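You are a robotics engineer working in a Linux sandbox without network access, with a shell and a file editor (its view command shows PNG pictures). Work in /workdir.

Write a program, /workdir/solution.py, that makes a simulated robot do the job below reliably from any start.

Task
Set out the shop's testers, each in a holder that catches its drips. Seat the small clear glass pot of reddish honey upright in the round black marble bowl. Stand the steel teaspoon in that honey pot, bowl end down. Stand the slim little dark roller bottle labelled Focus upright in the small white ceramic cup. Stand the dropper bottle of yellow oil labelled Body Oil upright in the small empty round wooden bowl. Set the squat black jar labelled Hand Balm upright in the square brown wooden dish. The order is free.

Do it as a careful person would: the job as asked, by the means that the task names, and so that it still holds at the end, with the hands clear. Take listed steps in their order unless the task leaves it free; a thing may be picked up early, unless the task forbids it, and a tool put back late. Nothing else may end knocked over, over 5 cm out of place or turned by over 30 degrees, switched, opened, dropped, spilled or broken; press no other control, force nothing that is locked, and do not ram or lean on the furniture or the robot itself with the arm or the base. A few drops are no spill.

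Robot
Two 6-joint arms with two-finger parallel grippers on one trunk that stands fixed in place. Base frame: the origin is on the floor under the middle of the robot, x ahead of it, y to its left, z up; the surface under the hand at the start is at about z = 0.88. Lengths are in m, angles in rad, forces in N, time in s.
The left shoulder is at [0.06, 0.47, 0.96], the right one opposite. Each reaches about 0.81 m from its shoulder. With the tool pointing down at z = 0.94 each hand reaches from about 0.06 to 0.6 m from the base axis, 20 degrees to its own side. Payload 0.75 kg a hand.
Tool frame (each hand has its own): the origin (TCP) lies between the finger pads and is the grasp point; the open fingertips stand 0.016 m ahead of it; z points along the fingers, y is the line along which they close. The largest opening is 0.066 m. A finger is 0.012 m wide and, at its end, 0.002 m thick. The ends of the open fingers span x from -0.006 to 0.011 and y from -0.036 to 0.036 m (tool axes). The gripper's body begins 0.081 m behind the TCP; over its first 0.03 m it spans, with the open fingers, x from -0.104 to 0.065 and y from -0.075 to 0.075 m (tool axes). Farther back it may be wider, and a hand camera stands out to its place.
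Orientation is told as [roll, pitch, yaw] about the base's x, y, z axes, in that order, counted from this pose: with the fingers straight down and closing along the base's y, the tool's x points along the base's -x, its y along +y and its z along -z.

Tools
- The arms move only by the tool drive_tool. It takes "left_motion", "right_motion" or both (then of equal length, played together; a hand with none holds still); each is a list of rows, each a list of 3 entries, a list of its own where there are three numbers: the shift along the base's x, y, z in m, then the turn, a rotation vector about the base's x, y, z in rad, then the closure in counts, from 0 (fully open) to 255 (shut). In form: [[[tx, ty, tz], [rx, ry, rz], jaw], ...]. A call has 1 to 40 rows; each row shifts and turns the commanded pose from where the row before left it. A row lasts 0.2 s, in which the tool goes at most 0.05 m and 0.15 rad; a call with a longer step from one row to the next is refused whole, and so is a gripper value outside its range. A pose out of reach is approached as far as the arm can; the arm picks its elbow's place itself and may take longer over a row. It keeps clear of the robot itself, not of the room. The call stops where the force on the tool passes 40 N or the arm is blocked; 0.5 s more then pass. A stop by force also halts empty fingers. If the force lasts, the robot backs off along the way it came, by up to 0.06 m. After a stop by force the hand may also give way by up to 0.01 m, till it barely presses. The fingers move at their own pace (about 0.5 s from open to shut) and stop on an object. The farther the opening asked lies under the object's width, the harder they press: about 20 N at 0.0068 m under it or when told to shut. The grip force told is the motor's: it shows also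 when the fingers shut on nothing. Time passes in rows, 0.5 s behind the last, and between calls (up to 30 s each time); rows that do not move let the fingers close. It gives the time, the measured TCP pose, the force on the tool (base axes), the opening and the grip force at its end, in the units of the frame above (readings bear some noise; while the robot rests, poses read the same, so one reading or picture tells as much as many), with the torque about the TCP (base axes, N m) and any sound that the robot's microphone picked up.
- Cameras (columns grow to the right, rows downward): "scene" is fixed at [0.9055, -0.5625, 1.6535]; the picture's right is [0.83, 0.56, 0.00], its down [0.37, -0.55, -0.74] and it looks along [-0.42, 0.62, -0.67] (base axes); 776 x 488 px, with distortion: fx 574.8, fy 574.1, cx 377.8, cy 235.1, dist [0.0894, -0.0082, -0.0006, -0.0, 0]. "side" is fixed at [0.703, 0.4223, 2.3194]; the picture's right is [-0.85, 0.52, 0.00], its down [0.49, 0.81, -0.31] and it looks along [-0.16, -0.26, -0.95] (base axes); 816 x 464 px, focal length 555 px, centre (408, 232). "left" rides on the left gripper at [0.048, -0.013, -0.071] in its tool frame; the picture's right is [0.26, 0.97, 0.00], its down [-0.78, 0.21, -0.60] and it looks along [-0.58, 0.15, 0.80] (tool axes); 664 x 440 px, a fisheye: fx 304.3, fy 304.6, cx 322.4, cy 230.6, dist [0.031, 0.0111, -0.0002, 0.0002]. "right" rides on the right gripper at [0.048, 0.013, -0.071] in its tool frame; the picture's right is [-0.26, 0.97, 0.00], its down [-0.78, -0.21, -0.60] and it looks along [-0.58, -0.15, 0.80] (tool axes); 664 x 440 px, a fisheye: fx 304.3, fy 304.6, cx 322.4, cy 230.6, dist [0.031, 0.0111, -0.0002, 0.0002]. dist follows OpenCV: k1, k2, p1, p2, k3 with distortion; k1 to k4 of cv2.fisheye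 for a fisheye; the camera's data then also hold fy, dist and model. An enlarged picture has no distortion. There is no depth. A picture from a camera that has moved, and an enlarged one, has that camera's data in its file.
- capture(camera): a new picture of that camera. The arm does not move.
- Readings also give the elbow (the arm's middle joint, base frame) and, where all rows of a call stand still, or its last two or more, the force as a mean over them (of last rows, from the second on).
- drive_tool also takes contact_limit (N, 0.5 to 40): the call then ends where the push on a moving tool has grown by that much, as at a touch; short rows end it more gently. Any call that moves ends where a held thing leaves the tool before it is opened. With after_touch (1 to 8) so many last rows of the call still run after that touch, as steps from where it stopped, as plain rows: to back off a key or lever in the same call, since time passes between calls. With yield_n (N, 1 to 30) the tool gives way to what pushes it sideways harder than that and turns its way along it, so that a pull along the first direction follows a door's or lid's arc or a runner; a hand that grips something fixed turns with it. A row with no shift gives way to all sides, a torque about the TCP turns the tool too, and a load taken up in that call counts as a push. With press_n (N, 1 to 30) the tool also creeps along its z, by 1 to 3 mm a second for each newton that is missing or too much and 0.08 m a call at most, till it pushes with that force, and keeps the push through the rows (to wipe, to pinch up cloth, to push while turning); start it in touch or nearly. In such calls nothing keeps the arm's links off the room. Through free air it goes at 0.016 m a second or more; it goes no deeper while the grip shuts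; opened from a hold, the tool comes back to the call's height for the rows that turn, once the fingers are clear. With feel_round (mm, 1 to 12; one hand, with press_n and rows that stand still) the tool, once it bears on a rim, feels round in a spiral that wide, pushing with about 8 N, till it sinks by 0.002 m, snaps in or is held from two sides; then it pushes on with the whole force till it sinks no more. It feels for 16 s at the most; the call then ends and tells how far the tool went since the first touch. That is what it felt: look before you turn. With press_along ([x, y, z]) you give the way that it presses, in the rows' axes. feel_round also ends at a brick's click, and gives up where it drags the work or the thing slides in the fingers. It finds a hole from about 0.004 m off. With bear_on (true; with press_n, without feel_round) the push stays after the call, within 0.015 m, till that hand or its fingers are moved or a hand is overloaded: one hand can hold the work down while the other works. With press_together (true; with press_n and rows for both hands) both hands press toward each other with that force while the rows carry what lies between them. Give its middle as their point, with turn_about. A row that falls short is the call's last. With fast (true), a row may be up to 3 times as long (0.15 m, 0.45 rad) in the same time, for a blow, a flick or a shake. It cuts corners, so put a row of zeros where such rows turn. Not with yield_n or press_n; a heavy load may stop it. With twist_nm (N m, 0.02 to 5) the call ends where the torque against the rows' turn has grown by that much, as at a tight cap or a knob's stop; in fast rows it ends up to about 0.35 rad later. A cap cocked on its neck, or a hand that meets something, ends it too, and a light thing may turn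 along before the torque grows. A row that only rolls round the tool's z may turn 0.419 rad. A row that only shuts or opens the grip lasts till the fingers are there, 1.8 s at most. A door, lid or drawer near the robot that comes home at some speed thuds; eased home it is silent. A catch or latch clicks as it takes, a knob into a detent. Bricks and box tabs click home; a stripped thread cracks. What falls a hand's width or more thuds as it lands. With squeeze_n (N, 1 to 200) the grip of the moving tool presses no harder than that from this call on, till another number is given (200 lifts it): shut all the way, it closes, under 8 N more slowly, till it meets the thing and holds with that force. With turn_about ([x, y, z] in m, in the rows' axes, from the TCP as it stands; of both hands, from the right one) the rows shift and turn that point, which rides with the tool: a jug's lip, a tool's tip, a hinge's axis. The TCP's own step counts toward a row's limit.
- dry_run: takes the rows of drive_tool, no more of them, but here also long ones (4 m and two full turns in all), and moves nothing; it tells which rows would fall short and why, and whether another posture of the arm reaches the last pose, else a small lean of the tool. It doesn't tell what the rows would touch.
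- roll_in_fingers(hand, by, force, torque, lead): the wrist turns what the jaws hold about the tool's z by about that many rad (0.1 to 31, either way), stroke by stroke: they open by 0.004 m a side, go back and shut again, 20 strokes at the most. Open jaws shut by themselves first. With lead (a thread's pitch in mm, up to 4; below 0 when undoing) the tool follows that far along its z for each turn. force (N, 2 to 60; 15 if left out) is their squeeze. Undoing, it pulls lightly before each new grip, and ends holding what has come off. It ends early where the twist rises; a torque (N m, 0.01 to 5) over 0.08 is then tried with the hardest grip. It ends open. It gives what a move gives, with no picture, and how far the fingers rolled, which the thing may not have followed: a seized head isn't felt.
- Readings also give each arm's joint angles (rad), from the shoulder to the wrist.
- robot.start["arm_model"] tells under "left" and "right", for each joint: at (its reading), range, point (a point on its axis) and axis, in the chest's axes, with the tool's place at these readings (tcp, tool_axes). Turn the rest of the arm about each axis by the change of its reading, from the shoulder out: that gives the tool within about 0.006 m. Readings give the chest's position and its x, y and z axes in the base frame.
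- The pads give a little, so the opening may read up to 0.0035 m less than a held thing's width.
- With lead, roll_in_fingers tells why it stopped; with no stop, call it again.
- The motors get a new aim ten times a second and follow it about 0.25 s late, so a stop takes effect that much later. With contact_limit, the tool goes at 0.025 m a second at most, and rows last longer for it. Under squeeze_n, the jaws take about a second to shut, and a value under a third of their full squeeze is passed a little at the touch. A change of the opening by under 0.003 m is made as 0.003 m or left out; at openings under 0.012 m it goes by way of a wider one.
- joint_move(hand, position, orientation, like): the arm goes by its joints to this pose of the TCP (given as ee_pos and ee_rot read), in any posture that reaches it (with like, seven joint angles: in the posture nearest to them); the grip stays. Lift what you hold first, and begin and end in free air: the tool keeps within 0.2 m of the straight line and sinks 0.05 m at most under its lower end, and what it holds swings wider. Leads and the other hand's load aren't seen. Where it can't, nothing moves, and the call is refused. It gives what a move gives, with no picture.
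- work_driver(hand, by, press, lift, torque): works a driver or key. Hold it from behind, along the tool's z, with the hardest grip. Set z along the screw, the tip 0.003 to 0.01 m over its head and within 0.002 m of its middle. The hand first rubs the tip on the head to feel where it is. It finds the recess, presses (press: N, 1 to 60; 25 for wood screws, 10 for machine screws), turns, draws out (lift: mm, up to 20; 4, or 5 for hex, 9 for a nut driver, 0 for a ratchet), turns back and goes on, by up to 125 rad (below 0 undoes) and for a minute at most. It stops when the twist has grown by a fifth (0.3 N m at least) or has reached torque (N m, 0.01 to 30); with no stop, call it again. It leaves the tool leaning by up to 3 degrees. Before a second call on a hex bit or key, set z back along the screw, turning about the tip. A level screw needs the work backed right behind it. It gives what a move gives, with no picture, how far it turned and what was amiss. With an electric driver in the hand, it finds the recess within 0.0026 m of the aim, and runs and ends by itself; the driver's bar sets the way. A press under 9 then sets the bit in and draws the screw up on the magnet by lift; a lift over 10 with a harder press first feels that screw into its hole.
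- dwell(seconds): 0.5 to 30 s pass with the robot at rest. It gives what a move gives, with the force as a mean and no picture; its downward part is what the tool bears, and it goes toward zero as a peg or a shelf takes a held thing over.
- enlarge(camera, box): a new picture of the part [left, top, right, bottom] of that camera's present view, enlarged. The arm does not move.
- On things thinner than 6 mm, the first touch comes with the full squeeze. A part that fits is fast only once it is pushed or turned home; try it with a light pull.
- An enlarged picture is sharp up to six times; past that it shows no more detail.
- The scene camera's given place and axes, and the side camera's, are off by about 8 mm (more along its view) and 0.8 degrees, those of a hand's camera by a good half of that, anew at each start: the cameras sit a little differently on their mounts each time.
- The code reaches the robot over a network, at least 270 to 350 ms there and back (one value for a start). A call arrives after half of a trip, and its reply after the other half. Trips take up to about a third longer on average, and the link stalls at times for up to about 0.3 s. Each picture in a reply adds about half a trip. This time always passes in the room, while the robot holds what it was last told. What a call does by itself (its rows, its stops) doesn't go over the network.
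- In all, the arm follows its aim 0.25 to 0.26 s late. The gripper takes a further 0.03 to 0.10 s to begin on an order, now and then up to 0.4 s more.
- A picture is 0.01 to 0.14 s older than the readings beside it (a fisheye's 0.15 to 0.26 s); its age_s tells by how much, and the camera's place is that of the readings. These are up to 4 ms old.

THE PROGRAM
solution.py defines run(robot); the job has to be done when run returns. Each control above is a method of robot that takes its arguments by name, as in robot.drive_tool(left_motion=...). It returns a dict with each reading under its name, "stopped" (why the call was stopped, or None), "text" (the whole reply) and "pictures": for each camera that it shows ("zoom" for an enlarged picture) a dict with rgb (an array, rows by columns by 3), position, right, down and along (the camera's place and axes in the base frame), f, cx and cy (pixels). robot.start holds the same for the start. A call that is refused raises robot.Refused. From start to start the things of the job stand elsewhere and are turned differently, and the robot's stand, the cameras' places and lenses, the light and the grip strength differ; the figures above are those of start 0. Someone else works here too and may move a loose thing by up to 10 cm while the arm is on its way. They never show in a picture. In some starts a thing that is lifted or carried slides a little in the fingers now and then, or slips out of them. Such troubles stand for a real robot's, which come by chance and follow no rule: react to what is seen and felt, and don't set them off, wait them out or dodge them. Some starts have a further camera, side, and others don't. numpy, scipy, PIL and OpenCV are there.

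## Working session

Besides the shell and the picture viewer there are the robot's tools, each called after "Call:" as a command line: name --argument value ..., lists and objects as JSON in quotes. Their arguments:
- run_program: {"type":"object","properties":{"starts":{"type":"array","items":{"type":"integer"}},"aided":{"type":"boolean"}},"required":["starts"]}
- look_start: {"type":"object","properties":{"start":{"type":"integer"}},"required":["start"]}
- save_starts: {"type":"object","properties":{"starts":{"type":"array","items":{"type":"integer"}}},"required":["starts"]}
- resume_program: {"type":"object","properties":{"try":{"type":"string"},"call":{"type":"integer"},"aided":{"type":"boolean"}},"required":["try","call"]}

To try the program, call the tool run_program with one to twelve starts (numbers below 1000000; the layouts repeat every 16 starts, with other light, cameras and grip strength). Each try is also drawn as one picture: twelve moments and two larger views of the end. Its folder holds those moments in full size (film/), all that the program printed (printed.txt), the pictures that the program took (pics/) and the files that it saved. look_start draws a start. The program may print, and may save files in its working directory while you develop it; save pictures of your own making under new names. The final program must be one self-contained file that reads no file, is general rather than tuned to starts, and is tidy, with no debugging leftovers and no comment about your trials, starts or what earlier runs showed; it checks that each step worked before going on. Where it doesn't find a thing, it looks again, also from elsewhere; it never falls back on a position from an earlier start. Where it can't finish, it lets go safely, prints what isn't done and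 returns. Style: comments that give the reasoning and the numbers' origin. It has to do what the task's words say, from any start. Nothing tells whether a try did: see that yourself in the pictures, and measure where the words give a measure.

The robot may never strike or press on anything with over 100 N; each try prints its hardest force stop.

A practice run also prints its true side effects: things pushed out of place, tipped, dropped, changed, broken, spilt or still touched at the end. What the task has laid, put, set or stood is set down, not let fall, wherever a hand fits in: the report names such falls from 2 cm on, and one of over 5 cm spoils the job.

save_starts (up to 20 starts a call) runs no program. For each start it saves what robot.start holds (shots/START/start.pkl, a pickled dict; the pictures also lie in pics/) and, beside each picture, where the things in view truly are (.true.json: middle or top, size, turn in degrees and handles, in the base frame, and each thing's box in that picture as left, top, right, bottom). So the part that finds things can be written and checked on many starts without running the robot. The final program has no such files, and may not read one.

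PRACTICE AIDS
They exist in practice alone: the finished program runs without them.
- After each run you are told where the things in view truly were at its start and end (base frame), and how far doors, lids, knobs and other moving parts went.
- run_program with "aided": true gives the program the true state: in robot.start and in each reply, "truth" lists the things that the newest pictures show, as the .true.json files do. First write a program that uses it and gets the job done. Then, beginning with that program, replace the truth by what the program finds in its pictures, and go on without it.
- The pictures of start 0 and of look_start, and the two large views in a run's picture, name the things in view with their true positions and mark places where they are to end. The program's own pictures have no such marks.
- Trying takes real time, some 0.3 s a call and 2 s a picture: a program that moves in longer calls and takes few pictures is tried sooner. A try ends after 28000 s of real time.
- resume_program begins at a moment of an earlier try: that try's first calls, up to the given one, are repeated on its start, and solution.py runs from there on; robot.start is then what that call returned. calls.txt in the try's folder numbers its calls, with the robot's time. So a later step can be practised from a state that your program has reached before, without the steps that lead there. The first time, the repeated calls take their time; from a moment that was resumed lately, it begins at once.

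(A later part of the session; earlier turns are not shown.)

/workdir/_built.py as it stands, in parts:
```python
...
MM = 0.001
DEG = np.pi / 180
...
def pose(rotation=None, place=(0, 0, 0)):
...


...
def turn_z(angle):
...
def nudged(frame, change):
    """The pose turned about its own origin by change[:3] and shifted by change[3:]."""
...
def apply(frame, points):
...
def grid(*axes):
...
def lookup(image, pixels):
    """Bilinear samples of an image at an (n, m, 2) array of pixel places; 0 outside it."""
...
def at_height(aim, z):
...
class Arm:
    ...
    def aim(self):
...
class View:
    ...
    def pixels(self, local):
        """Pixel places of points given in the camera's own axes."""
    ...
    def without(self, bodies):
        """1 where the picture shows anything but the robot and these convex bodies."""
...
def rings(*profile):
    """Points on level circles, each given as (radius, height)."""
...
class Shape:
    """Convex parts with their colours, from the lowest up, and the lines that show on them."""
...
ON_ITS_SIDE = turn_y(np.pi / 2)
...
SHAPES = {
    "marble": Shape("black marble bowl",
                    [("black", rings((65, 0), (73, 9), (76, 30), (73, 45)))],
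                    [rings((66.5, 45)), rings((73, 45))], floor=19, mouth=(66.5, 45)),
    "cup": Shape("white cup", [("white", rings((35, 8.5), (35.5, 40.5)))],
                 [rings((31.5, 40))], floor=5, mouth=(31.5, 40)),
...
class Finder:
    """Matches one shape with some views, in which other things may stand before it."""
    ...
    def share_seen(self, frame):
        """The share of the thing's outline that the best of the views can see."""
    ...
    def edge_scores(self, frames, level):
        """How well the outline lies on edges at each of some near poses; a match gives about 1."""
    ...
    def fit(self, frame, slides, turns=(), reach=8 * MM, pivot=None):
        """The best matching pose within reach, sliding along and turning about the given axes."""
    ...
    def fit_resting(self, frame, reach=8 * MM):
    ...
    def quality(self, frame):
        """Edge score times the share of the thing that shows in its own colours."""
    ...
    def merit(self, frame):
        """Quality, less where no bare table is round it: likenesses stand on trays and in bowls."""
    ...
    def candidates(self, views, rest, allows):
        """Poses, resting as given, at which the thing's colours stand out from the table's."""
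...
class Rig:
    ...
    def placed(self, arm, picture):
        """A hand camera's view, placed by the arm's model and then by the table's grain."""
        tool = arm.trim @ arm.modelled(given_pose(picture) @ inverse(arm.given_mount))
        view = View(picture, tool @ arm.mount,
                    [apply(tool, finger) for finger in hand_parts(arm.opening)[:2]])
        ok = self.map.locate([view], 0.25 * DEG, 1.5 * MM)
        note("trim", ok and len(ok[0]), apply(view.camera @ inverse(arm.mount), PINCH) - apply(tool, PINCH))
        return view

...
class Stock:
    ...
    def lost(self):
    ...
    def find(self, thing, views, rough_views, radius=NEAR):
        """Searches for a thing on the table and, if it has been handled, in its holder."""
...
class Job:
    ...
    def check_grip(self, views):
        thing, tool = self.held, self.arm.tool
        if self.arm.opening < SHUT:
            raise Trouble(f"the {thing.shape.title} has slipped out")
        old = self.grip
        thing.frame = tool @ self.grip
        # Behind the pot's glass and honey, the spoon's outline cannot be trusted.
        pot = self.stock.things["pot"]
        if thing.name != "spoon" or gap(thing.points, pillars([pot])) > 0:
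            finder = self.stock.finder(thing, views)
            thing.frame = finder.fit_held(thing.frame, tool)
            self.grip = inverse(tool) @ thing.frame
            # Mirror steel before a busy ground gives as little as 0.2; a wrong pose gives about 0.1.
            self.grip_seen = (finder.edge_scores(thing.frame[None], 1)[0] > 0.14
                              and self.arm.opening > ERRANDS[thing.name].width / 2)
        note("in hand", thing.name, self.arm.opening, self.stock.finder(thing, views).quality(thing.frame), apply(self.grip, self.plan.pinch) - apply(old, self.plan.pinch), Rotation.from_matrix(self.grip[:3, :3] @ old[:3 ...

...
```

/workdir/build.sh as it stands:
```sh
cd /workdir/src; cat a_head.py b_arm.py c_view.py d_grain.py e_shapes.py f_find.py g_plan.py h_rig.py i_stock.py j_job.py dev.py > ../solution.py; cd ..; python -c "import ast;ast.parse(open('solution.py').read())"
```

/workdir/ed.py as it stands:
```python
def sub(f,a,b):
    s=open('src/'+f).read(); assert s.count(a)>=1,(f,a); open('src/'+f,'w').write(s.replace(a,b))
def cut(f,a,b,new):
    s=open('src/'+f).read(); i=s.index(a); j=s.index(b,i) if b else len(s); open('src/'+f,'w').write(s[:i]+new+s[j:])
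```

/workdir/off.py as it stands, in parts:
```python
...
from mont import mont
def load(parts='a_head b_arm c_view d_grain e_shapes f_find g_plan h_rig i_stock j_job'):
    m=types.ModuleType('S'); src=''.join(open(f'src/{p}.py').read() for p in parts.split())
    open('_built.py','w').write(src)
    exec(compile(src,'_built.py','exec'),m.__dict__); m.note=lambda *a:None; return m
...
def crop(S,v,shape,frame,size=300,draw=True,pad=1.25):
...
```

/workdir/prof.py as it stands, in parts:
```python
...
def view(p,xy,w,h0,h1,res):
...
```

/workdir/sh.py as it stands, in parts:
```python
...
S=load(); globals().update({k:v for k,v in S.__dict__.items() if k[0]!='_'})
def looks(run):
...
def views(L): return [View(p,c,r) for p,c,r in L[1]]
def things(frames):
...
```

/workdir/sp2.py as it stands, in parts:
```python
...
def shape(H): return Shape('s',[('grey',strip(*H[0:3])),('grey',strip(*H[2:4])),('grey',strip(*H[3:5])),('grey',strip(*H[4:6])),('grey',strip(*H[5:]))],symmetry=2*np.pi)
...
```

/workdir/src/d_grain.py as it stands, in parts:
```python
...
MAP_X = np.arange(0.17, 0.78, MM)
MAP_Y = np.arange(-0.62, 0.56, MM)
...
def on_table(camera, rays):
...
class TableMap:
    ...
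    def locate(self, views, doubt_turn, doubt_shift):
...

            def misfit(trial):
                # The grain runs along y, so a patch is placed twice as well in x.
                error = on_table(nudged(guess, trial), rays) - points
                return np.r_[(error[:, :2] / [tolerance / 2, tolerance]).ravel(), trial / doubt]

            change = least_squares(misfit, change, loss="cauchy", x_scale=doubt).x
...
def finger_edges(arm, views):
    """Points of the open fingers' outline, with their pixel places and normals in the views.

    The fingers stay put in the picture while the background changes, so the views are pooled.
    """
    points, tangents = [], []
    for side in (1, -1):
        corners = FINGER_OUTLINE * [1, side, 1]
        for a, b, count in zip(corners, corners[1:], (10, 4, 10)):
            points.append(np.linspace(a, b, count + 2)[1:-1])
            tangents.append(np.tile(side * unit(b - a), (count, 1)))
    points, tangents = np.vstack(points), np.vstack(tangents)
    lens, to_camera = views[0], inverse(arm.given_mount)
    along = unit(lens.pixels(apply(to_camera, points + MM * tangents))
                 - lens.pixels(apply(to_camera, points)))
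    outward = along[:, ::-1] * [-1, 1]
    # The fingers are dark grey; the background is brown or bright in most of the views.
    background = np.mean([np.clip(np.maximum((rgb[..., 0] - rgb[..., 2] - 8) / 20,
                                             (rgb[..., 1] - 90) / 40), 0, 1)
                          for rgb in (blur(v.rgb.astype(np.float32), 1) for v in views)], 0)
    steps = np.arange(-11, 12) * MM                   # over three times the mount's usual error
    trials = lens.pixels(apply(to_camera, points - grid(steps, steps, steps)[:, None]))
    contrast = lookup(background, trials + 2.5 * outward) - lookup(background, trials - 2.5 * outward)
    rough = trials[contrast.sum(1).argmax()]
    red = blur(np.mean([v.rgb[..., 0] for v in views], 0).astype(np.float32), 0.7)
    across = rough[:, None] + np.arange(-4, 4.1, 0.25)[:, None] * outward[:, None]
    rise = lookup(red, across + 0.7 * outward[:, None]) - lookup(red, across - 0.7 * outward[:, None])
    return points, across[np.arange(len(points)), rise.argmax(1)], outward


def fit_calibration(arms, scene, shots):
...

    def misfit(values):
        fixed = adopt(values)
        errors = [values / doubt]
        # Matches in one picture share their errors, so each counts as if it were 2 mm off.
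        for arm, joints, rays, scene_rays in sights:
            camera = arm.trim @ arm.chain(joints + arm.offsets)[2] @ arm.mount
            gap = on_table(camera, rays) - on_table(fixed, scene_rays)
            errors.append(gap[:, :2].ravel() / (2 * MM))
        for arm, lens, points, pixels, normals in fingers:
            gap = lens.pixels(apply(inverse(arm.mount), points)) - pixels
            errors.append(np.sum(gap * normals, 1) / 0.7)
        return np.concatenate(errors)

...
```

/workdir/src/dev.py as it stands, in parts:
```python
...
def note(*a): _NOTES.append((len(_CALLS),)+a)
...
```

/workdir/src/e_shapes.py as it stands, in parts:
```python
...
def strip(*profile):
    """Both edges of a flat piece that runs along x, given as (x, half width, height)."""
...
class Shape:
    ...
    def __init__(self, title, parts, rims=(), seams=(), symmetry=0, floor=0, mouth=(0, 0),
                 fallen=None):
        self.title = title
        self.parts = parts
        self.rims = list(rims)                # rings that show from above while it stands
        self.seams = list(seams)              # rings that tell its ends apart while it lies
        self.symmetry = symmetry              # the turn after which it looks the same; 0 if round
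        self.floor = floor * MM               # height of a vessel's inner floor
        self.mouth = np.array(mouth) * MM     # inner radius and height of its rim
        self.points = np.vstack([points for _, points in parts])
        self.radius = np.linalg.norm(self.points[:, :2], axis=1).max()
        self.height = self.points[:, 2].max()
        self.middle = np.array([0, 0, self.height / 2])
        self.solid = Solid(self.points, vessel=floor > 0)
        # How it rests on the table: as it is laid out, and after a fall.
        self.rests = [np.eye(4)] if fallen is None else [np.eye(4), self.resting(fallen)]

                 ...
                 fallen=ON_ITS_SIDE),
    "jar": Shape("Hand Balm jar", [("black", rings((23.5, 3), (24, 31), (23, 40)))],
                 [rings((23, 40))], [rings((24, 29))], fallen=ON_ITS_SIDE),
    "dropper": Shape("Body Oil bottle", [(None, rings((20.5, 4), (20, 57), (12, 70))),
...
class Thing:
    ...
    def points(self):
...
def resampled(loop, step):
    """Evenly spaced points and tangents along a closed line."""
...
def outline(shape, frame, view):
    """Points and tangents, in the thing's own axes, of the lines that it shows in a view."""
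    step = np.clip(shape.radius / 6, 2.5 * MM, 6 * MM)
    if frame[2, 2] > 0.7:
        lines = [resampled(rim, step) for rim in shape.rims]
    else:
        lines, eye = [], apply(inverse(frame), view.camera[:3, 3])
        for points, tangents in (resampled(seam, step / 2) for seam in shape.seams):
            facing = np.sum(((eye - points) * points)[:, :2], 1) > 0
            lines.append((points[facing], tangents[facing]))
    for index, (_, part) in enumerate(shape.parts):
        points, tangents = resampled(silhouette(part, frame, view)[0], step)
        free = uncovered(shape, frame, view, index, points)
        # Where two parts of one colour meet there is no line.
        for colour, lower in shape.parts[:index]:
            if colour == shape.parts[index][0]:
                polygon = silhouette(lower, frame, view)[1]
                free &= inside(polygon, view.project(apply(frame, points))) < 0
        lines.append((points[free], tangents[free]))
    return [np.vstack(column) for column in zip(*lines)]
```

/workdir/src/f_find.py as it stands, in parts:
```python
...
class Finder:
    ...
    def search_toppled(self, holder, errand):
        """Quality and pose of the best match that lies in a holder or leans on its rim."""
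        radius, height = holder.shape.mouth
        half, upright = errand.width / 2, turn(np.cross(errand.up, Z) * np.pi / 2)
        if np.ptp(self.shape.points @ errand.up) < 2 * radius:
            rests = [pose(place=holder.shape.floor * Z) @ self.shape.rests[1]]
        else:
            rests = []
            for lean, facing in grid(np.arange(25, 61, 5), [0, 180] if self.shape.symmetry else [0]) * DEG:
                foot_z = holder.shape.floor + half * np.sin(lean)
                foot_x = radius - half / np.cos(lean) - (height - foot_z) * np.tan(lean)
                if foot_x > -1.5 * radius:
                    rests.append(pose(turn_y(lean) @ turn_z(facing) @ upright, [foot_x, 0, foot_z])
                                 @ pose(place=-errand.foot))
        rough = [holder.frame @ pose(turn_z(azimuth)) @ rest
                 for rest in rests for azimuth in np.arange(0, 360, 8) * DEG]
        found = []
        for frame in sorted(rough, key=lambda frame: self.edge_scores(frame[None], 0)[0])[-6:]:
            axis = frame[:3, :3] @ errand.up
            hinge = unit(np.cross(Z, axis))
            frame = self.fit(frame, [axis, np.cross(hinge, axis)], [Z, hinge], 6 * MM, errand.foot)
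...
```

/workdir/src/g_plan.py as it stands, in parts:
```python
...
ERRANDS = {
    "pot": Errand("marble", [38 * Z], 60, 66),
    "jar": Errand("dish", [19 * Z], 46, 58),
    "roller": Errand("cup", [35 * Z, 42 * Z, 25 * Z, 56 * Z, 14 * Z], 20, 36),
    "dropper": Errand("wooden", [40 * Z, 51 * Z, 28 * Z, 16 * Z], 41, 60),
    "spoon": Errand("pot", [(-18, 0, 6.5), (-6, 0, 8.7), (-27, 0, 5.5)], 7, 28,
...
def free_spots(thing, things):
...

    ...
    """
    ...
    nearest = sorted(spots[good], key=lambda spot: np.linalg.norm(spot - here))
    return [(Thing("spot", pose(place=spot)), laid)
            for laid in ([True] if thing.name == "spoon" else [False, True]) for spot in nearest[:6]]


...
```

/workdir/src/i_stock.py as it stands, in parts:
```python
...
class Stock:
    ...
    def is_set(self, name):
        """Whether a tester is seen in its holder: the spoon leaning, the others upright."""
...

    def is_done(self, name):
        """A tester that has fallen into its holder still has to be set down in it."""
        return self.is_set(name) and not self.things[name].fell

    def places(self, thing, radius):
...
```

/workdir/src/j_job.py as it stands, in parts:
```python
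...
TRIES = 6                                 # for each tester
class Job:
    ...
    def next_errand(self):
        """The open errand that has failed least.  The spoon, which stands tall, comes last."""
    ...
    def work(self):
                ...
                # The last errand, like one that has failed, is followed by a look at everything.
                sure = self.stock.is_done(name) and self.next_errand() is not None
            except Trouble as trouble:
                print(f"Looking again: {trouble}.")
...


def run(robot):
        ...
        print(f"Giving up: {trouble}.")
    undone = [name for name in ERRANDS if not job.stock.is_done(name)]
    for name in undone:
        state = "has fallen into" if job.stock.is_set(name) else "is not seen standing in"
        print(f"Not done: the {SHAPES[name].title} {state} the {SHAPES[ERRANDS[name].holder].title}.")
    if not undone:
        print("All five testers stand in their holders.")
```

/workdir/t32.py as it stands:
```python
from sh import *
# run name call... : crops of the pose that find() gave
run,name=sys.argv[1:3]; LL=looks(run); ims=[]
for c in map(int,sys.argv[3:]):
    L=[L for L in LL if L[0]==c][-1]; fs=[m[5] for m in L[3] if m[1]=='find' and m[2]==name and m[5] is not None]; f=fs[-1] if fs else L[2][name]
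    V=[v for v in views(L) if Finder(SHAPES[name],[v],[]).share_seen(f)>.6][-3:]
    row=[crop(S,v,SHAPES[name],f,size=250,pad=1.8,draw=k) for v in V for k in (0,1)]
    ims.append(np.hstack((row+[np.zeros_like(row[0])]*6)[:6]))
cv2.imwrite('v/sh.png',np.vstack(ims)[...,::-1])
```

View /workdir/v/sh.png

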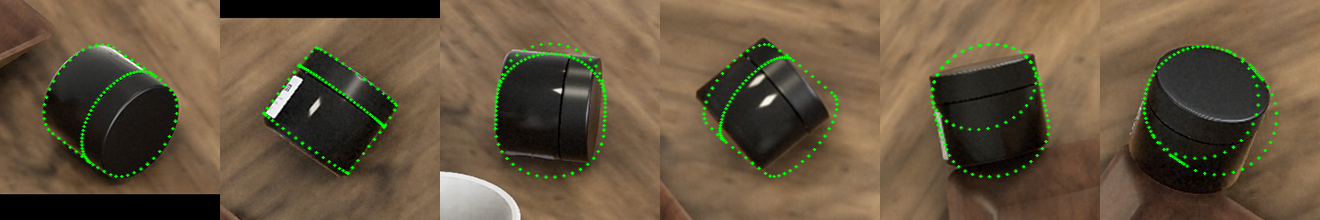

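```bash
cd /workdir && cat > t40.py <<'E'
from sh import *
sets=[]
def get(run,c,flip):
    LL=looks(run); L=min(LL,key=lambda L:abs(L[0]-c)); T=things(L[2]); f=T['jar'].frame; V=views(L)
    V=[v for v in V if Finder(SHAPES['jar'],[v],[]).share_seen(f)>.5]
    if flip: m=apply(f,SHAPES['jar'].middle); f=pose(place=m)@pose(turn_z(np.pi))@pose(place=-m)@f
    sets.append([V,[t for k,t in T.items() if k!='jar'],f])
for a in [('014_start105',219,1),('014_start105',362,1),('014_start103',458,1),('014_start103',666,1),('014_start105',125,0),('013_start45',130,0),('013_start47',135,0),('013_start41',130,0)]: get(*a)
def mk(p): 
    r0,z0,r1,zs,r2,z2,r3,z3=p
    return Shape('j',[('black',rings((r0,z0),(r1,z0+2),(r1,zs),(r2,zs+1),(r2,z2),(r3,z3)))],[rings((r3,z3))],[rings((r2,zs))],fallen=ON_ITS_SIDE)
def sc(sh,refit):
    out=[]
    for s in sets:
        F=Finder(sh,s[0],s[1])
        if refit:
            s[2]=F.fit_resting(s[2],4*MM)
            if s[2][2,2]<.5: s[2]=F.fit(s[2],[Z],[s[2][:3,1]],2*MM)
        out.append(F.edge_scores(s[2][None],1)[0])
    return np.array(out)
print(sc(SHAPES['jar'],1).round(2))
p=np.array([22,1,23.2,29,23.8,38.5,23,40.])
for it in range(5):
    print(p,sc(mk(p),1).round(2))
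    for k in range(8):
        c=[p+d*np.eye(8)[k] for d in (0,-1,-.4,.4,1)]
        p=max(c,key=lambda q:sc(mk(q),0).sum())
for s in sets[:4]: print((apply(s[2],[0,0,.02])*1e3).round(1),np.degrees(s[2][2,2]).round(1))
E
python t40.py
```

```text
[0.78 0.76 0.58 0.46 1.1  1.1  1.13 1.24]
[22.   1.  23.2 29.  23.8 38.5 23.  40. ] [0.83 0.84 0.71 0.63 1.1  1.08 1.11 1.23]
[22.   0.6 23.2 29.  22.8 38.5 23.4 40. ] [0.88 0.88 0.74 0.67 1.13 1.14 1.16 1.25]
[21.   0.6 23.2 29.  21.8 38.5 23.4 40. ] [0.93 0.93 0.77 0.7  1.14 1.14 1.16 1.25]
[21.   0.6 23.2 29.  21.4 38.5 23.4 40. ] [0.93 0.93 0.78 0.7  1.14 1.14 1.16 1.25]
[21.   0.6 23.2 29.  21.4 38.5 23.4 40. ] [0.93 0.93 0.78 0.7  1.14 1.14 1.16 1.25]
[ 362.8 -219.5  904.2] 0.6
[ 362.2 -220.2  904.3] -0.6
[ 376.7 -221.5  904. ] -0.7
[ 376.9 -221.4  904.9] 0.0
```

```bash
cd /workdir && python - <<'E'
from ed import *
sub('e_shapes.py','''[("black", rings((23.5, 3), (24, 31), (23, 40)))],
                 [rings((23, 40))], [rings((24, 29))], fallen=ON_ITS_SIDE),''','''[("black", rings((21.5, 0.6), (23.2, 2.6), (23.4, 40)))],
                 [rings((23.3, 40))], [rings((22, 29))], fallen=ON_ITS_SIDE),''')
E
sh build.sh; python t33.py 014_start105:jar:157 014_start103:jar:204 009_start101:jar:159 009_start101:jar:347 014_start106:jar:164 014_start104:jar:153
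```

```text
014_start105:jar:157 [[0.02, 0.84, -0.09]] False False [ 362.6 -219.7  903.4] lean 90 4
014_start103:jar:204 [[0.0, 0.57, 0.44, -0.1]] False False [ 379.1 -215.3  903.4] lean 90 9
009_start101:jar:159 [[0.03, 0.53, 0.51, -0.06]] False False [ 372. -228.  900.] lean 0 7
009_start101:jar:347 [[0.03, 0.54, 0.85, -0.07]] False False [ 373.8 -230.8  907.9] lean 27 6
014_start106:jar:164 [[1.2]] True False [ 475.4 -263.7  906. ] lean 0 0
014_start104:jar:153 [[0.02, 1.16, -0.09]] False False [ 384.5 -190.8  900. ] lean 0 4
```

View /workdir/v/sh.png

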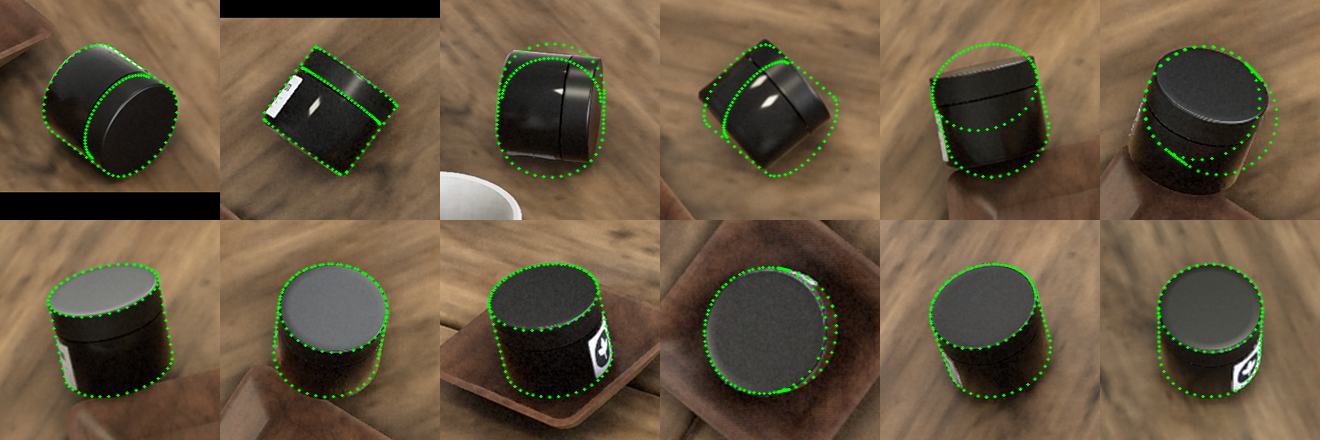

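```bash
cd /workdir && cat > t41.py <<'E'
from sh import *
LL=looks('014_start103'); L=[L for L in LL if L[0]==204 and any(m[1]=='find' and m[2]=='jar' for m in L[3])][-1]
f=things(min(LL,key=lambda L:abs(L[0]-666))[2])['jar'].frame; sh=SHAPES['jar']
m=apply(f,sh.middle); f=pose(place=m)@pose(turn_z(np.pi))@pose(place=-m)@f
T=things(L[2]); V=views(L); F=Finder(sh,V,[t for k,t in T.items() if k!='jar'])
g=F.fit_resting(f,8*MM); print(len(V),F.merit(g),F.quality(g),F.edge_scores(g[None],1),apply(g,sh.middle),np.degrees(np.arctan2(g[1,2],g[0,2])))
for r in F.candidates(V,sh.rests[1],lambda p:np.linalg.norm(p[:,:2]-m[:2],axis=1)<.13)[:12]:
    h=F.fit_resting(r,12*MM); print(apply(r,sh.middle).round(3),round(np.degrees(np.arctan2(r[1,2],r[0,2]))),round(np.degrees(np.arctan2(h[1,2],h[0,2]))),round(F.merit(h),2))
row=[crop(S,v,sh,g,size=250,pad=1.5) for v in V if Finder(sh,[v],[]).share_seen(g)>.6]
cv2.imwrite('v/sh.png',np.hstack(row[:6])[...,::-1])
E
python t41.py
```

```text
8 0.732828402812894 0.7457627172940047 [0.7733598] [ 0.3775 -0.2197  0.904 ] 144.99756118153397
[ 0.378 -0.218  0.903] 65 63 0.48
[ 0.378 -0.218  0.903] 110 103 0.21
[ 0.378 -0.218  0.903] 155 146 0.31
[ 0.378 -0.218  0.903] -160 172 0.35
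[ 0.378 -0.218  0.903] -115 -117 0.57
[ 0.378 -0.218  0.903] -25 -36 0.36
[ 0.378 -0.218  0.903] 20 20 0.21
[ 0.246 -0.22   0.903] -86 -90 0.1
[ 0.246 -0.22   0.903] 94 90 0.09
[ 0.326 -0.122  0.903] -21 -30 0.0
[ 0.326 -0.122  0.903] 24 39 0.0
[ 0.326 -0.122  0.903] 69 55 0.0
```

View /workdir/v/sh.png

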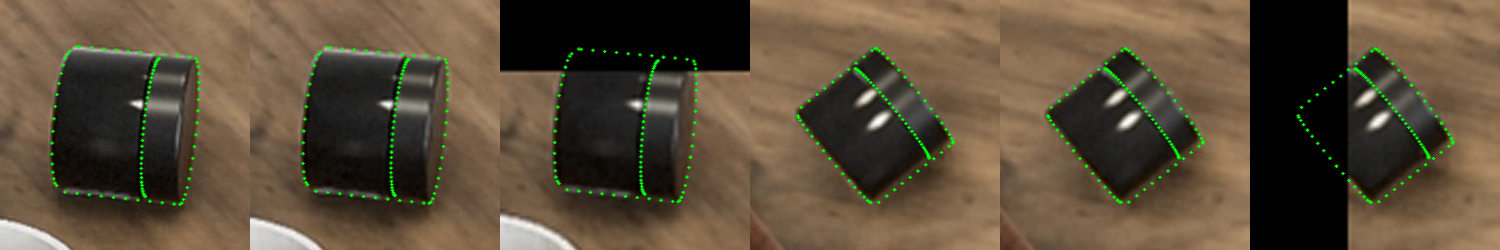

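```bash
cd /workdir && python - <<'E'
from ed import *
sub('e_shapes.py','''[rings((23.3, 40))], [rings((22, 29))], fallen=ON_ITS_SIDE),''','''[rings((23.3, 40))], [rings(ring) for ring in ((22, 1), (22, 29), (23.3, 40))],
                 fallen=ON_ITS_SIDE),''')
sub('e_shapes.py','resampled(seam, step / 2)','resampled(seam, step)')
sub('e_shapes.py','# rings that tell its ends apart while it lies','# rings whose near halves show while it lies')
E
sh build.sh; python t41.py; python t33.py 014_start105:jar:157 014_start103:jar:204 009_start101:jar:159; cat > t39.py <<'E'
from sh import *
for a in sys.argv[1:]:
    run,c=a.split(':'); LL=looks(run); L=min(LL,key=lambda L:abs(L[0]-int(c))); T=things(L[2]); f=T['jar'].frame; V=views(L)
    sh=SHAPES['jar']; F=Finder(sh,V,[t for k,t in T.items() if k!='jar'])
    m=apply(f,sh.middle); g=pose(place=m)@pose(turn_z(np.pi))@pose(place=-m)@f
    print(a,len(V),'%.2f %.2f'%(F.quality(F.fit_resting(f,8*MM)),F.quality(F.fit_resting(g,8*MM))))
E
python t39.py 014_start105:219 014_start105:285 014_start105:362 014_start105:370 014_start103:458 014_start103:666
```

```text
8 0.8470157257626826 0.8674129056675334 [0.90964975] [ 0.3772 -0.2203  0.904 ] 144.99756118153397
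[ 0.378 -0.218  0.903] 65 64 0.51
[ 0.378 -0.218  0.903] 110 139 0.53
[ 0.378 -0.218  0.903] 155 145 0.86
[ 0.378 -0.218  0.903] -160 -131 0.31
[ 0.378 -0.218  0.903] -115 -117 0.54
[ 0.378 -0.218  0.903] -25 -35 0.78
[ 0.378 -0.218  0.903] 20 33 0.19
[ 0.246 -0.22   0.903] -86 -91 0.08
[ 0.246 -0.22   0.903] 94 91 0.08
[ 0.326 -0.122  0.903] -21 -32 0.0
[ 0.326 -0.122  0.903] 24 35 0.0
[ 0.326 -0.122  0.903] 69 53 0.0
014_start105:jar:157 [[0.02, 0.95, -0.09]] False False [ 362.6 -219.7  903.4] lean 90 4
014_start103:jar:204 [[0.0, 0.86, -0.1]] False False [ 377.2 -220.3  903.4] lean 90 5
009_start101:jar:159 [[0.03, 0.53, 0.57, -0.06]] False False [ 376.2 -234.8  910.1] lean 51 8
014_start105:219 8 0.87 1.01
014_start105:285 8 0.91 0.99
014_start105:362 3 0.90 0.92
014_start105:370 3 0.90 0.93
014_start103:458 16 0.87 0.91
014_start103:666 3 0.80 0.86
```

View /workdir/v/sh.png

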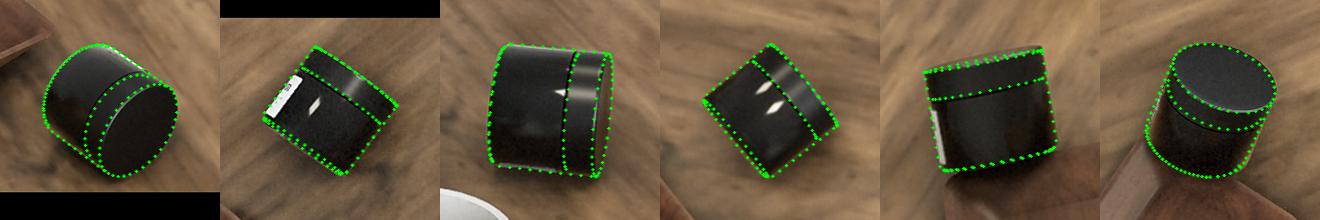

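```bash
cd /workdir && cat > t39.py <<'E'
from sh import *
sets=[]
for a in sys.argv[1:]:
    run,c=a.split(':'); LL=looks(run); L=min(LL,key=lambda L:abs(L[0]-int(c))); T=things(L[2]); f=T['jar'].frame; V=views(L)
    sh=SHAPES['jar']; F=Finder(sh,V,[t for k,t in T.items() if k!='jar'])
    m=apply(f,sh.middle); g=pose(place=m)@pose(turn_z(np.pi))@pose(place=-m)@f; sets.append((F,f,g))
for seam in [((22,28.5),(22,29.5)),((23.3,28.5),(23.3,29.5)),((23.3,28),(23.3,29)),((23.3,29),(23.3,30)),((23.3,28.7),(23.3,30.2))]:
    sh.seams=[rings(r) for r in ((22,1),*seam,(23.3,40))]
    print(seam,' '.join('%.2f/%.2f'%(F.quality(F.fit_resting(f,8*MM)),F.quality(F.fit_resting(g,8*MM))) for F,f,g in sets))
E
python t39.py 014_start105:219 014_start105:285 014_start105:362 014_start105:370 014_start103:458 014_start103:666
```

```text
((22, 28.5), (22, 29.5)) 0.76/0.89 0.78/0.87 0.79/0.80 0.80/0.82 0.73/0.79 0.65/0.74
((23.3, 28.5), (23.3, 29.5)) 0.71/0.89 0.74/0.87 0.75/0.79 0.77/0.79 0.71/0.77 0.64/0.71
((23.3, 28), (23.3, 29)) 0.71/0.88 0.74/0.87 0.75/0.78 0.77/0.78 0.71/0.76 0.64/0.70
((23.3, 29), (23.3, 30)) 0.71/0.88 0.74/0.86 0.75/0.78 0.77/0.78 0.71/0.77 0.65/0.71
((23.3, 28.7), (23.3, 30.2)) 0.71/0.87 0.74/0.85 0.75/0.77 0.77/0.78 0.71/0.75 0.64/0.70
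```

```bash
cd /workdir && python - <<'E'
from ed import *
sub('e_shapes.py','''[rings((23.3, 40))], [rings(ring) for ring in ((22, 1), (22, 29), (23.3, 40))],
                 fallen=ON_ITS_SIDE),''','''[rings((23.3, 40))], [rings((23.3, z)) for z in (1.5, 28.5, 29.5, 40)],
                 fallen=ON_ITS_SIDE),''')
E
sh build.sh; python t33.py 014_start105:jar:157 014_start103:jar:204 009_start101:jar:159 009_start101:jar:347; cat > t42.py <<'E'
from sh import *
import time,gc
for run in sys.argv[1:]:
    L=[L for L in looks(run) if any(m[1]=='find' for m in L[3])][0]; V=views(L); tiles=[v for v in V if v.picture.get('model')!='fisheye']
    old={m[2]:(m[3][0],m[5]) for m in L[3][::-1] if m[1]=='find'}
    st=Stock(); out=[]; t0=time.time(); q={}
    S.note=lambda *a: q.__setitem__(a[1],a[2][0]) if a[0]=='find' else None
    for t in st.lost():
        st.find(t,V,tiles)
        out.append('%s %.2f/%.2f d%.0f'%(t.name[:3],q[t.name],old[t.name][0],1e3*np.abs(t.points-apply(old[t.name][1],t.shape.points)).max()) if t.frame is not None else t.name+' LOST')
    print(run[4:],' '.join(out),round(time.time()-t0)); del L,V,tiles,st; gc.collect()
E
python t42.py 013_start45 013_start46 013_start47 013_start50 013_start41 013_start36 010_start23 011_start33 011_start28 2>&1 | cut -c1-220
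```

```text
014_start105:jar:157 [[0.02, 0.82, -0.09]] False False [ 362.3 -219.7  903.4] lean 90 4
014_start103:jar:204 [[0.0, 0.68, 0.55, -0.09]] False False [ 377.2 -220.3  903.4] lean 90 11
009_start101:jar:159 [[0.03, 0.53, 0.47, -0.06]] False False [ 372. -228.  900.] lean 0 9
009_start101:jar:347 [[0.03, 0.54, 0.85, -0.07]] False False [ 373.8 -230.8  907.9] lean 27 8
start45 mar 0.97/0.97 d0 cup 1.15/1.15 d0 woo 0.85/0.85 d0 dis 0.65/0.65 d0 pot 0.91/0.91 d0 jar 1.05/1.03 d0 dro 0.80/0.80 d0 rol 0.95/0.95 d0 spo 1.04/1.04 d0 28
start46 mar 1.04/1.04 d0 cup 1.23/1.23 d0 woo 0.83/0.83 d0 dis 0.58/0.58 d0 pot 0.81/0.81 d0 jar 0.91/0.90 d0 dro 0.76/0.76 d0 rol 1.01/1.01 d0 spo 0.99/0.99 d0 28
start47 mar 0.98/0.98 d0 cup 1.26/1.26 d0 woo 0.80/0.80 d0 dis 0.64/0.64 d0 pot 0.85/0.85 d0 jar 0.93/0.94 d0 dro 0.83/0.83 d0 rol 1.09/1.09 d0 spo 1.11/1.11 d0 31
start50 mar 1.05/1.05 d0 cup 1.21/1.21 d0 woo 0.80/0.80 d0 dis 0.76/0.76 d0 pot 0.80/0.80 d0 jar 1.04/1.06 d0 dro 0.79/0.79 d0 rol 1.08/1.08 d0 spo 1.09/1.09 d0 31
start41 mar 0.96/0.96 d0 cup 1.20/1.20 d0 woo 0.86/0.86 d0 dis 0.73/0.73 d0 pot 0.73/0.73 d0 jar 1.12/1.13 d0 dro 0.83/0.83 d0 rol 1.15/1.15 d0 spo 0.95/0.95 d0 28
start36 mar 0.89/0.89 d0 cup 1.18/1.18 d0 woo 0.76/0.76 d0 dis 0.67/0.67 d0 pot 0.76/0.76 d0 jar 0.98/1.00 d0 dro 0.68/0.68 d0 rol 1.12/1.12 d0 spo 1.01/1.01 d0 28
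start23 mar 0.68/0.68 d0 cup 0.92/0.92 d0 woo 0.76/0.76 d0 dis 0.53/0.53 d0 pot 0.76/0.76 d0 jar 0.94/0.92 d0 dro 0.71/0.71 d0 rol 0.80/0.80 d0 spo 0.94/0.94 d0 28
start33 mar 0.84/0.84 d0 cup 1.17/1.17 d0 woo 0.73/0.73 d0 dis 0.54/0.54 d0 pot 0.73/0.73 d0 jar 0.87/0.86 d0 dro 0.73/0.73 d0 rol 1.06/1.06 d0 spo 1.01/1.01 d0 26
start28 mar 0.97/0.97 d0 cup 1.19/1.19 d0 woo 0.64/0.64 d0 dis 0.72/0.72 d0 pot 0.80/0.80 d0 jar 1.00/1.00 d0 dro 0.79/0.79 d0 rol 1.04/1.04 d0 spo 1.03/1.03 d0 29
```

```bash
cd /workdir && python - <<'E'
from ed import *
sub('e_shapes.py','(1.5, 28.5, 29.5, 40)','(1.5, 29, 40)')
E
sh build.sh; python t33.py 014_start105:jar:157 014_start103:jar:204 009_start101:jar:159; sed -i 's/^for seam in .*/for seam in [0]:/; /sh.seams=/d' t39.py; python t39.py 014_start105:219 014_start105:285 014_start105:362 014_start105:370 014_start103:458 014_start103:666; python lg.py 014_start106 "find,plan,gripped,follow" 640 700 | grep spoon | cut -c1-200; python t32.py 014_start106 spoon 648 691
```

```text
014_start105:jar:157 [[0.02, 0.92, -0.09]] False False [ 362.3 -219.7  903.4] lean 90 4
014_start103:jar:204 [[0.0, 0.81, -0.09]] False False [ 377.2 -220.3  903.4] lean 90 5
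009_start101:jar:159 [[0.03, 0.53, 0.5, -0.06]] False False [ 372. -228.  900.] lean 0 8
0 0.87/0.97 0.90/0.96 0.87/0.90 0.87/0.89 0.81/0.87 0.76/0.81
646 follow spoon 1.00 
648 find spoon [0.25, 0.32, 0.84] True [518.4  45.1 959.8]
648 plan spoon 19.2 right (array([515.7,  43.5, 969.9]), array([32.2, 50. ])) ('pot', False, array([-6. ,  0. ,  8.7]), 0.015)
656 follow spoon* 0.66 0.50 [0.2 1.2 0. ]
661 follow spoon* 0.64 0.55 [-1.8 -0.9  0. ]
666 follow spoon* 0.79 0.53 [-0.6 -0.3  0. ]
671 follow spoon* 0.80 0.30 [-4.5 -4.5  0. ]
673 gripped spoon 0.0
689 follow spoon 0.91 
691 find spoon [0.25, 0.27, 0.71] True [519.7  49.6 957.3]
691 plan spoon inf None False None
697 follow spoon* 0.95 0.59 [-0.3  0.3  0. ]
697 plan spoon inf None False None
```

View /workdir/v/sh.png

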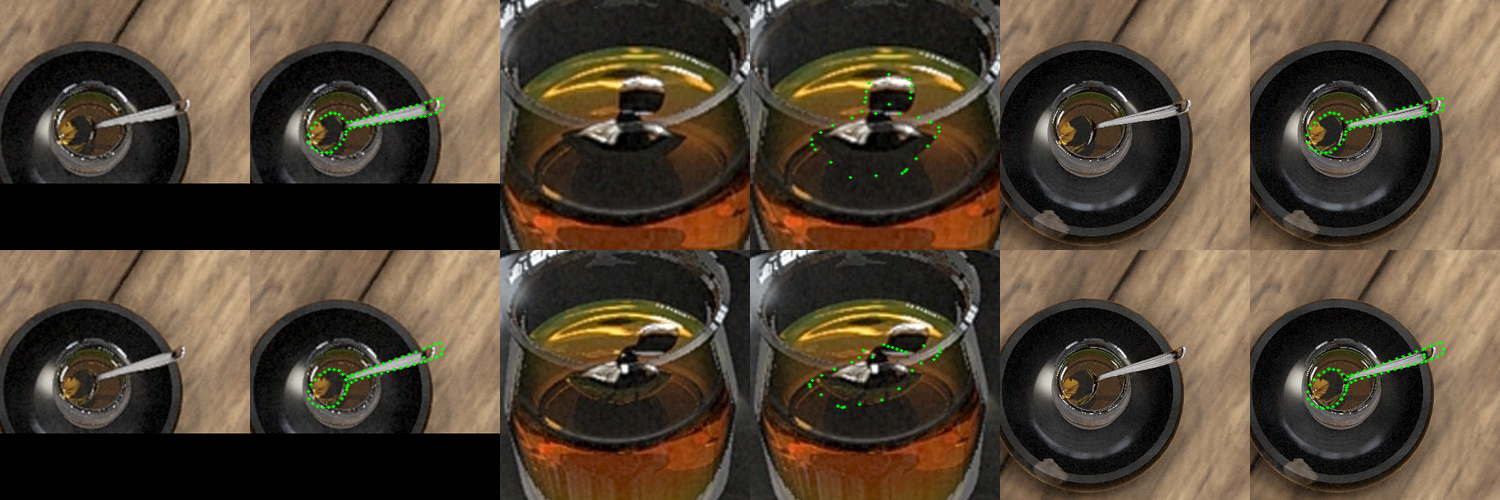

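```bash
cd /workdir && python - <<'E'
from ed import *
sub('e_shapes.py','[rings((23.3, z)) for z in (1.5, 29, 40)]','[rings(ring) for ring in ((22, 1), (22, 29), (23.3, 40))]')
E
cat > final.py <<'E'
import re,ast,glob
s=''.join(open(f'src/{n}.py').read() for n in 'a_head b_arm c_view d_grain e_shapes f_find g_plan h_rig i_stock j_job'.split())
s=''.join(l for l in s.splitlines(True) if not l.lstrip().startswith('note(') and l.strip()!='old = self.grip')
s=s.replace('ok = self.map.locate','self.map.locate').rstrip()+'\n'
open('final_solution.py','w').write(s)
for i,l in enumerate(s.splitlines(),1):
    if len(l)>100 or l.rstrip()!=l or l.endswith('\\'): print(i,len(l),l.strip()[:130])
t=ast.parse(s); names=[n.id for n in ast.walk(t) if isinstance(n,ast.Name) and isinstance(n.ctx,ast.Load)]+[n.attr for n in ast.walk(t) if isinstance(n,ast.Attribute) and isinstance(n.ctx,ast.Load)]
defs=[n.name for n in ast.walk(t) if isinstance(n,(ast.FunctionDef,ast.ClassDef))]+[n.id for n in ast.walk(t) if isinstance(n,ast.Name) and isinstance(n.ctx,ast.Store)]+[n.attr for n in ast.walk(t) if isinstance(n,ast.Attribute) and isinstance(n.ctx,ast.Store)]+[a.asname or a.name for n in ast.walk(t) if isinstance(n,(ast.Import,ast.ImportFrom)) for a in n.names]
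print('unused',sorted(set(defs)-set(names)),'lines',s.count('\n'),'note(' in s)
for f in ast.walk(t):
    if isinstance(f,ast.FunctionDef):
        ld={n.id for n in ast.walk(f) if isinstance(n,ast.Name) and isinstance(n.ctx,ast.Load)}
        un=({n.id for n in ast.walk(f) if isinstance(n,ast.Name) and isinstance(n.ctx,ast.Store)}|{a.arg for a in f.args.args})-ld-{'_','self'}
        if un: print(f.name,un)
E
python final.py; grep -n -i "trial\|start\b\|runs\? \|earlier\|debug" final_solution.py | grep "#\|\"\"\""
```

```text
389 101 wood = cv2.morphologyEx(np.uint8(view.wood * view.without([])), cv2.MORPH_CLOSE, np.ones((3, 3)))
394 67 xs, ys = MAP_X[0] + (np.arange(0, len(MAP_X), 4) + 1.5) * MM, \
525 102 contrast = lookup(background, trials + 2.5 * outward) - lookup(background, trials - 2.5 * outward)
529 102 rise = lookup(red, across + 0.7 * outward[:, None]) - lookup(red, across - 0.7 * outward[:, None])
619 102 """The pose, so turned, with the middle over the origin and the lowest point level with it."""
925 101 """Merit and pose of the best match near a pose that is aslant, as with one side on a rim."""
943 107 for lean, facing in grid(np.arange(25, 61, 5), [0, 180] if self.shape.symmetry else [0]) * DEG:
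1019 104 return np.hypot(points[:, :1] - obstacles[:, 0], points[:, 1:2] - obstacles[:, 1]) - obstacles[:, 2]
1084 101 # Facing straight out from the shoulder, the waist stands still and the jaws keep their line.
1113 105 foot = at_height(apply(frame, self.thing.shape.middle), apply(frame, self.outer)[:, 2].min())
1180 101 for laid in ([True] if thing.name == "spoon" else [False, True]) for spot in nearest[:6]]
1295 101 """Lowers the hand by 2 mm a step till its load bears on something, at most `beyond` the aim.
1568 101 # Mirror steel before a busy ground gives as little as 0.2; a wrong pose gives about 0.1.
1712 103 names = [name for name in ERRANDS if self.tries[name] < TRIES and not self.stock.is_done(name)]
1745 102 print(f"Not done: the {SHAPES[name].title} {state} the {SHAPES[ERRANDS[name].holder].title}.")
unused ['_', '__init__', 'run'] lines 1747 False
465:                # The grain runs along y, so a patch is placed twice as well in x.
593:    """Both edges of a flat piece that runs along x, given as (x, half width, height)."""
689:    """How many pixels each place lies inside a convex polygon that runs clockwise on screen."""
1027:    """Aims from over the start to over the goal that keep hand and load (tool frame) clear.
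```

```bash
cd /workdir && python - <<'E'
from ed import *
sub('d_grain.py','''    wood = cv2.morphologyEx(np.uint8(view.wood * view.without([])), cv2.MORPH_CLOSE, np.ones((3, 3)))
''','''    wood = np.uint8(view.wood * view.without([]))
    wood = cv2.morphologyEx(wood, cv2.MORPH_CLOSE, np.ones((3, 3), np.uint8))
''')
sub('d_grain.py','''    xs, ys = MAP_X[0] + (np.arange(0, len(MAP_X), 4) + 1.5) * MM, \\
        MAP_Y[0] + (np.arange(0, len(MAP_Y), 4) + 1.5) * MM
''','''    xs, ys = MAP_X[::4] + 1.5 * MM, MAP_Y[::4] + 1.5 * MM
''')
sub('d_grain.py','''    trials = lens.pixels(apply(to_camera, points - grid(steps, steps, steps)[:, None]))
    contrast = lookup(background, trials + 2.5 * outward) - lookup(background, trials - 2.5 * outward)
    rough = trials[contrast.sum(1).argmax()]
''','''    shifted = lens.pixels(apply(to_camera, points - grid(steps, steps, steps)[:, None]))

    def rise(image, pixels, half_step):
        return lookup(image, pixels + half_step) - lookup(image, pixels - half_step)

    rough = shifted[rise(background, shifted, 2.5 * outward).sum(1).argmax()]
''')
sub('d_grain.py','''    rise = lookup(red, across + 0.7 * outward[:, None]) - lookup(red, across - 0.7 * outward[:, None])
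    return points, across[np.arange(len(points)), rise.argmax(1)], outward
''','''    steepest = rise(red, across, 0.7 * outward[:, None]).argmax(1)
    return points, across[np.arange(len(points)), steepest], outward
''')
sub('d_grain.py','''            def misfit(trial):
                # The grain runs along y, so a patch is placed twice as well in x.
                error = on_table(nudged(guess, trial), rays) - points
                return np.r_[(error[:, :2] / [tolerance / 2, tolerance]).ravel(), trial / doubt]
''','''            def misfit(values):
                # The grain runs along y, so a patch is placed twice as well in x.
                error = on_table(nudged(guess, values), rays) - points
                return np.r_[(error[:, :2] / [tolerance / 2, tolerance]).ravel(), values / doubt]
''')
sub('e_shapes.py','"""The pose, so turned, with the middle over the origin and the lowest point level with it."""','"""The pose, so turned, with the middle over the origin and the lowest point at z = 0."""')
sub('f_find.py','"""Merit and pose of the best match near a pose that is aslant, as with one side on a rim."""','"""Merit and pose of the best slanting match near a pose, as with one side on a rim."""')
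sub('f_find.py','''            rests = []
            for lean, facing in grid(np.arange(25, 61, 5), [0, 180] if self.shape.symmetry else [0]) * DEG:
''','''            rests, facings = [], [0, 180] if self.shape.symmetry else [0]
            for lean, facing in grid(np.arange(25, 61, 5), facings) * DEG:
''')
sub('g_plan.py','''    return np.hypot(points[:, :1] - obstacles[:, 0], points[:, 1:2] - obstacles[:, 1]) - obstacles[:, 2]
''','''    x, y, radius, _ = obstacles.T
    return np.hypot(points[:, :1] - x, points[:, 1:2] - y) - radius
''')
sub('g_plan.py','# Facing straight out from the shoulder, the waist stands still and the jaws keep their line.','# Facing straight out from the shoulder, the waist rests and the jaws keep their line.')
sub('g_plan.py','''            foot = at_height(apply(frame, self.thing.shape.middle), apply(frame, self.outer)[:, 2].min())
''','''            lowest = apply(frame, self.outer)[:, 2].min()
            foot = at_height(apply(frame, self.thing.shape.middle), lowest)
''')
sub('g_plan.py','''    return [(Thing("spot", pose(place=spot)), laid)
            for laid in ([True] if thing.name == "spoon" else [False, True]) for spot in nearest[:6]]
''','''    ways = [True] if thing.name == "spoon" else [False, True]
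    return [(Thing("spot", pose(place=spot)), laid) for laid in ways for spot in nearest[:6]]
''')
sub('h_rig.py','"""Lowers the hand by 2 mm a step till its load bears on something, at most `beyond` the aim.','"""Sinks by 2 mm a step till the load bears on something, at most `beyond` the aim.')
sub('j_job.py','# Mirror steel before a busy ground gives as little as 0.2; a wrong pose gives about 0.1.','# Mirror steel before a busy ground scores as little as 0.2, a wrong pose about 0.1.')
sub('j_job.py','''        names = [name for name in ERRANDS if self.tries[name] < TRIES and not self.stock.is_done(name)]
''','''        names = [name for name in self.stock.undone() if self.tries[name] < TRIES]
''')
sub('j_job.py','''                sure = self.stock.is_done(name) and self.next_errand() is not None
''','''                sure = name not in self.stock.undone() and self.next_errand() is not None
''')
sub('j_job.py','''    undone = [name for name in ERRANDS if not job.stock.is_done(name)]
    for name in undone:
        state = "has fallen into" if job.stock.is_set(name) else "is not seen standing in"
        print(f"Not done: the {SHAPES[name].title} {state} the {SHAPES[ERRANDS[name].holder].title}.")
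    if not undone:
''','''    for name in job.stock.undone():
        tester, holder = SHAPES[name].title, SHAPES[ERRANDS[name].holder].title
        state = "has fallen into" if job.stock.is_set(name) else "is not seen standing in"
        print(f"Not done: the {tester} {state} the {holder}.")
    if not job.stock.undone():
''')
sub('i_stock.py','''    def is_done(self, name):
        """A tester that has fallen into its holder still has to be set down in it."""
        return self.is_set(name) and not self.things[name].fell
''','''    def undone(self):
        """The open errands; a tester that has fallen into its holder has yet to be set down."""
        return [name for name in ERRANDS if self.things[name].fell or not self.is_set(name)]
''')
E
python final.py; sh build.sh; grep -n "is_done" src/*.py *.py | grep -v keep_; python - <<'E'
import numpy as np
MM=.001
for a in (np.arange(0.17, 0.78, MM),np.arange(-0.62, 0.56, MM)):
    print(np.abs(a[0]+(np.arange(0,len(a),4)+1.5)*MM-(a[::4]+1.5*MM)).max())
E
```

```text
unused ['_', '__init__', 'run'] lines 1752 False
_built.py:1430:    def is_done(self, name):
_built.py:1729:        names = [name for name in ERRANDS if self.tries[name] < TRIES and not self.stock.is_done(name)]
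_built.py:1748:                sure = self.stock.is_done(name) and self.next_errand() is not None
_built.py:1760:    undone = [name for name in ERRANDS if not job.stock.is_done(name)]
4.440892098500626e-16
1.0547118733938987e-15
```

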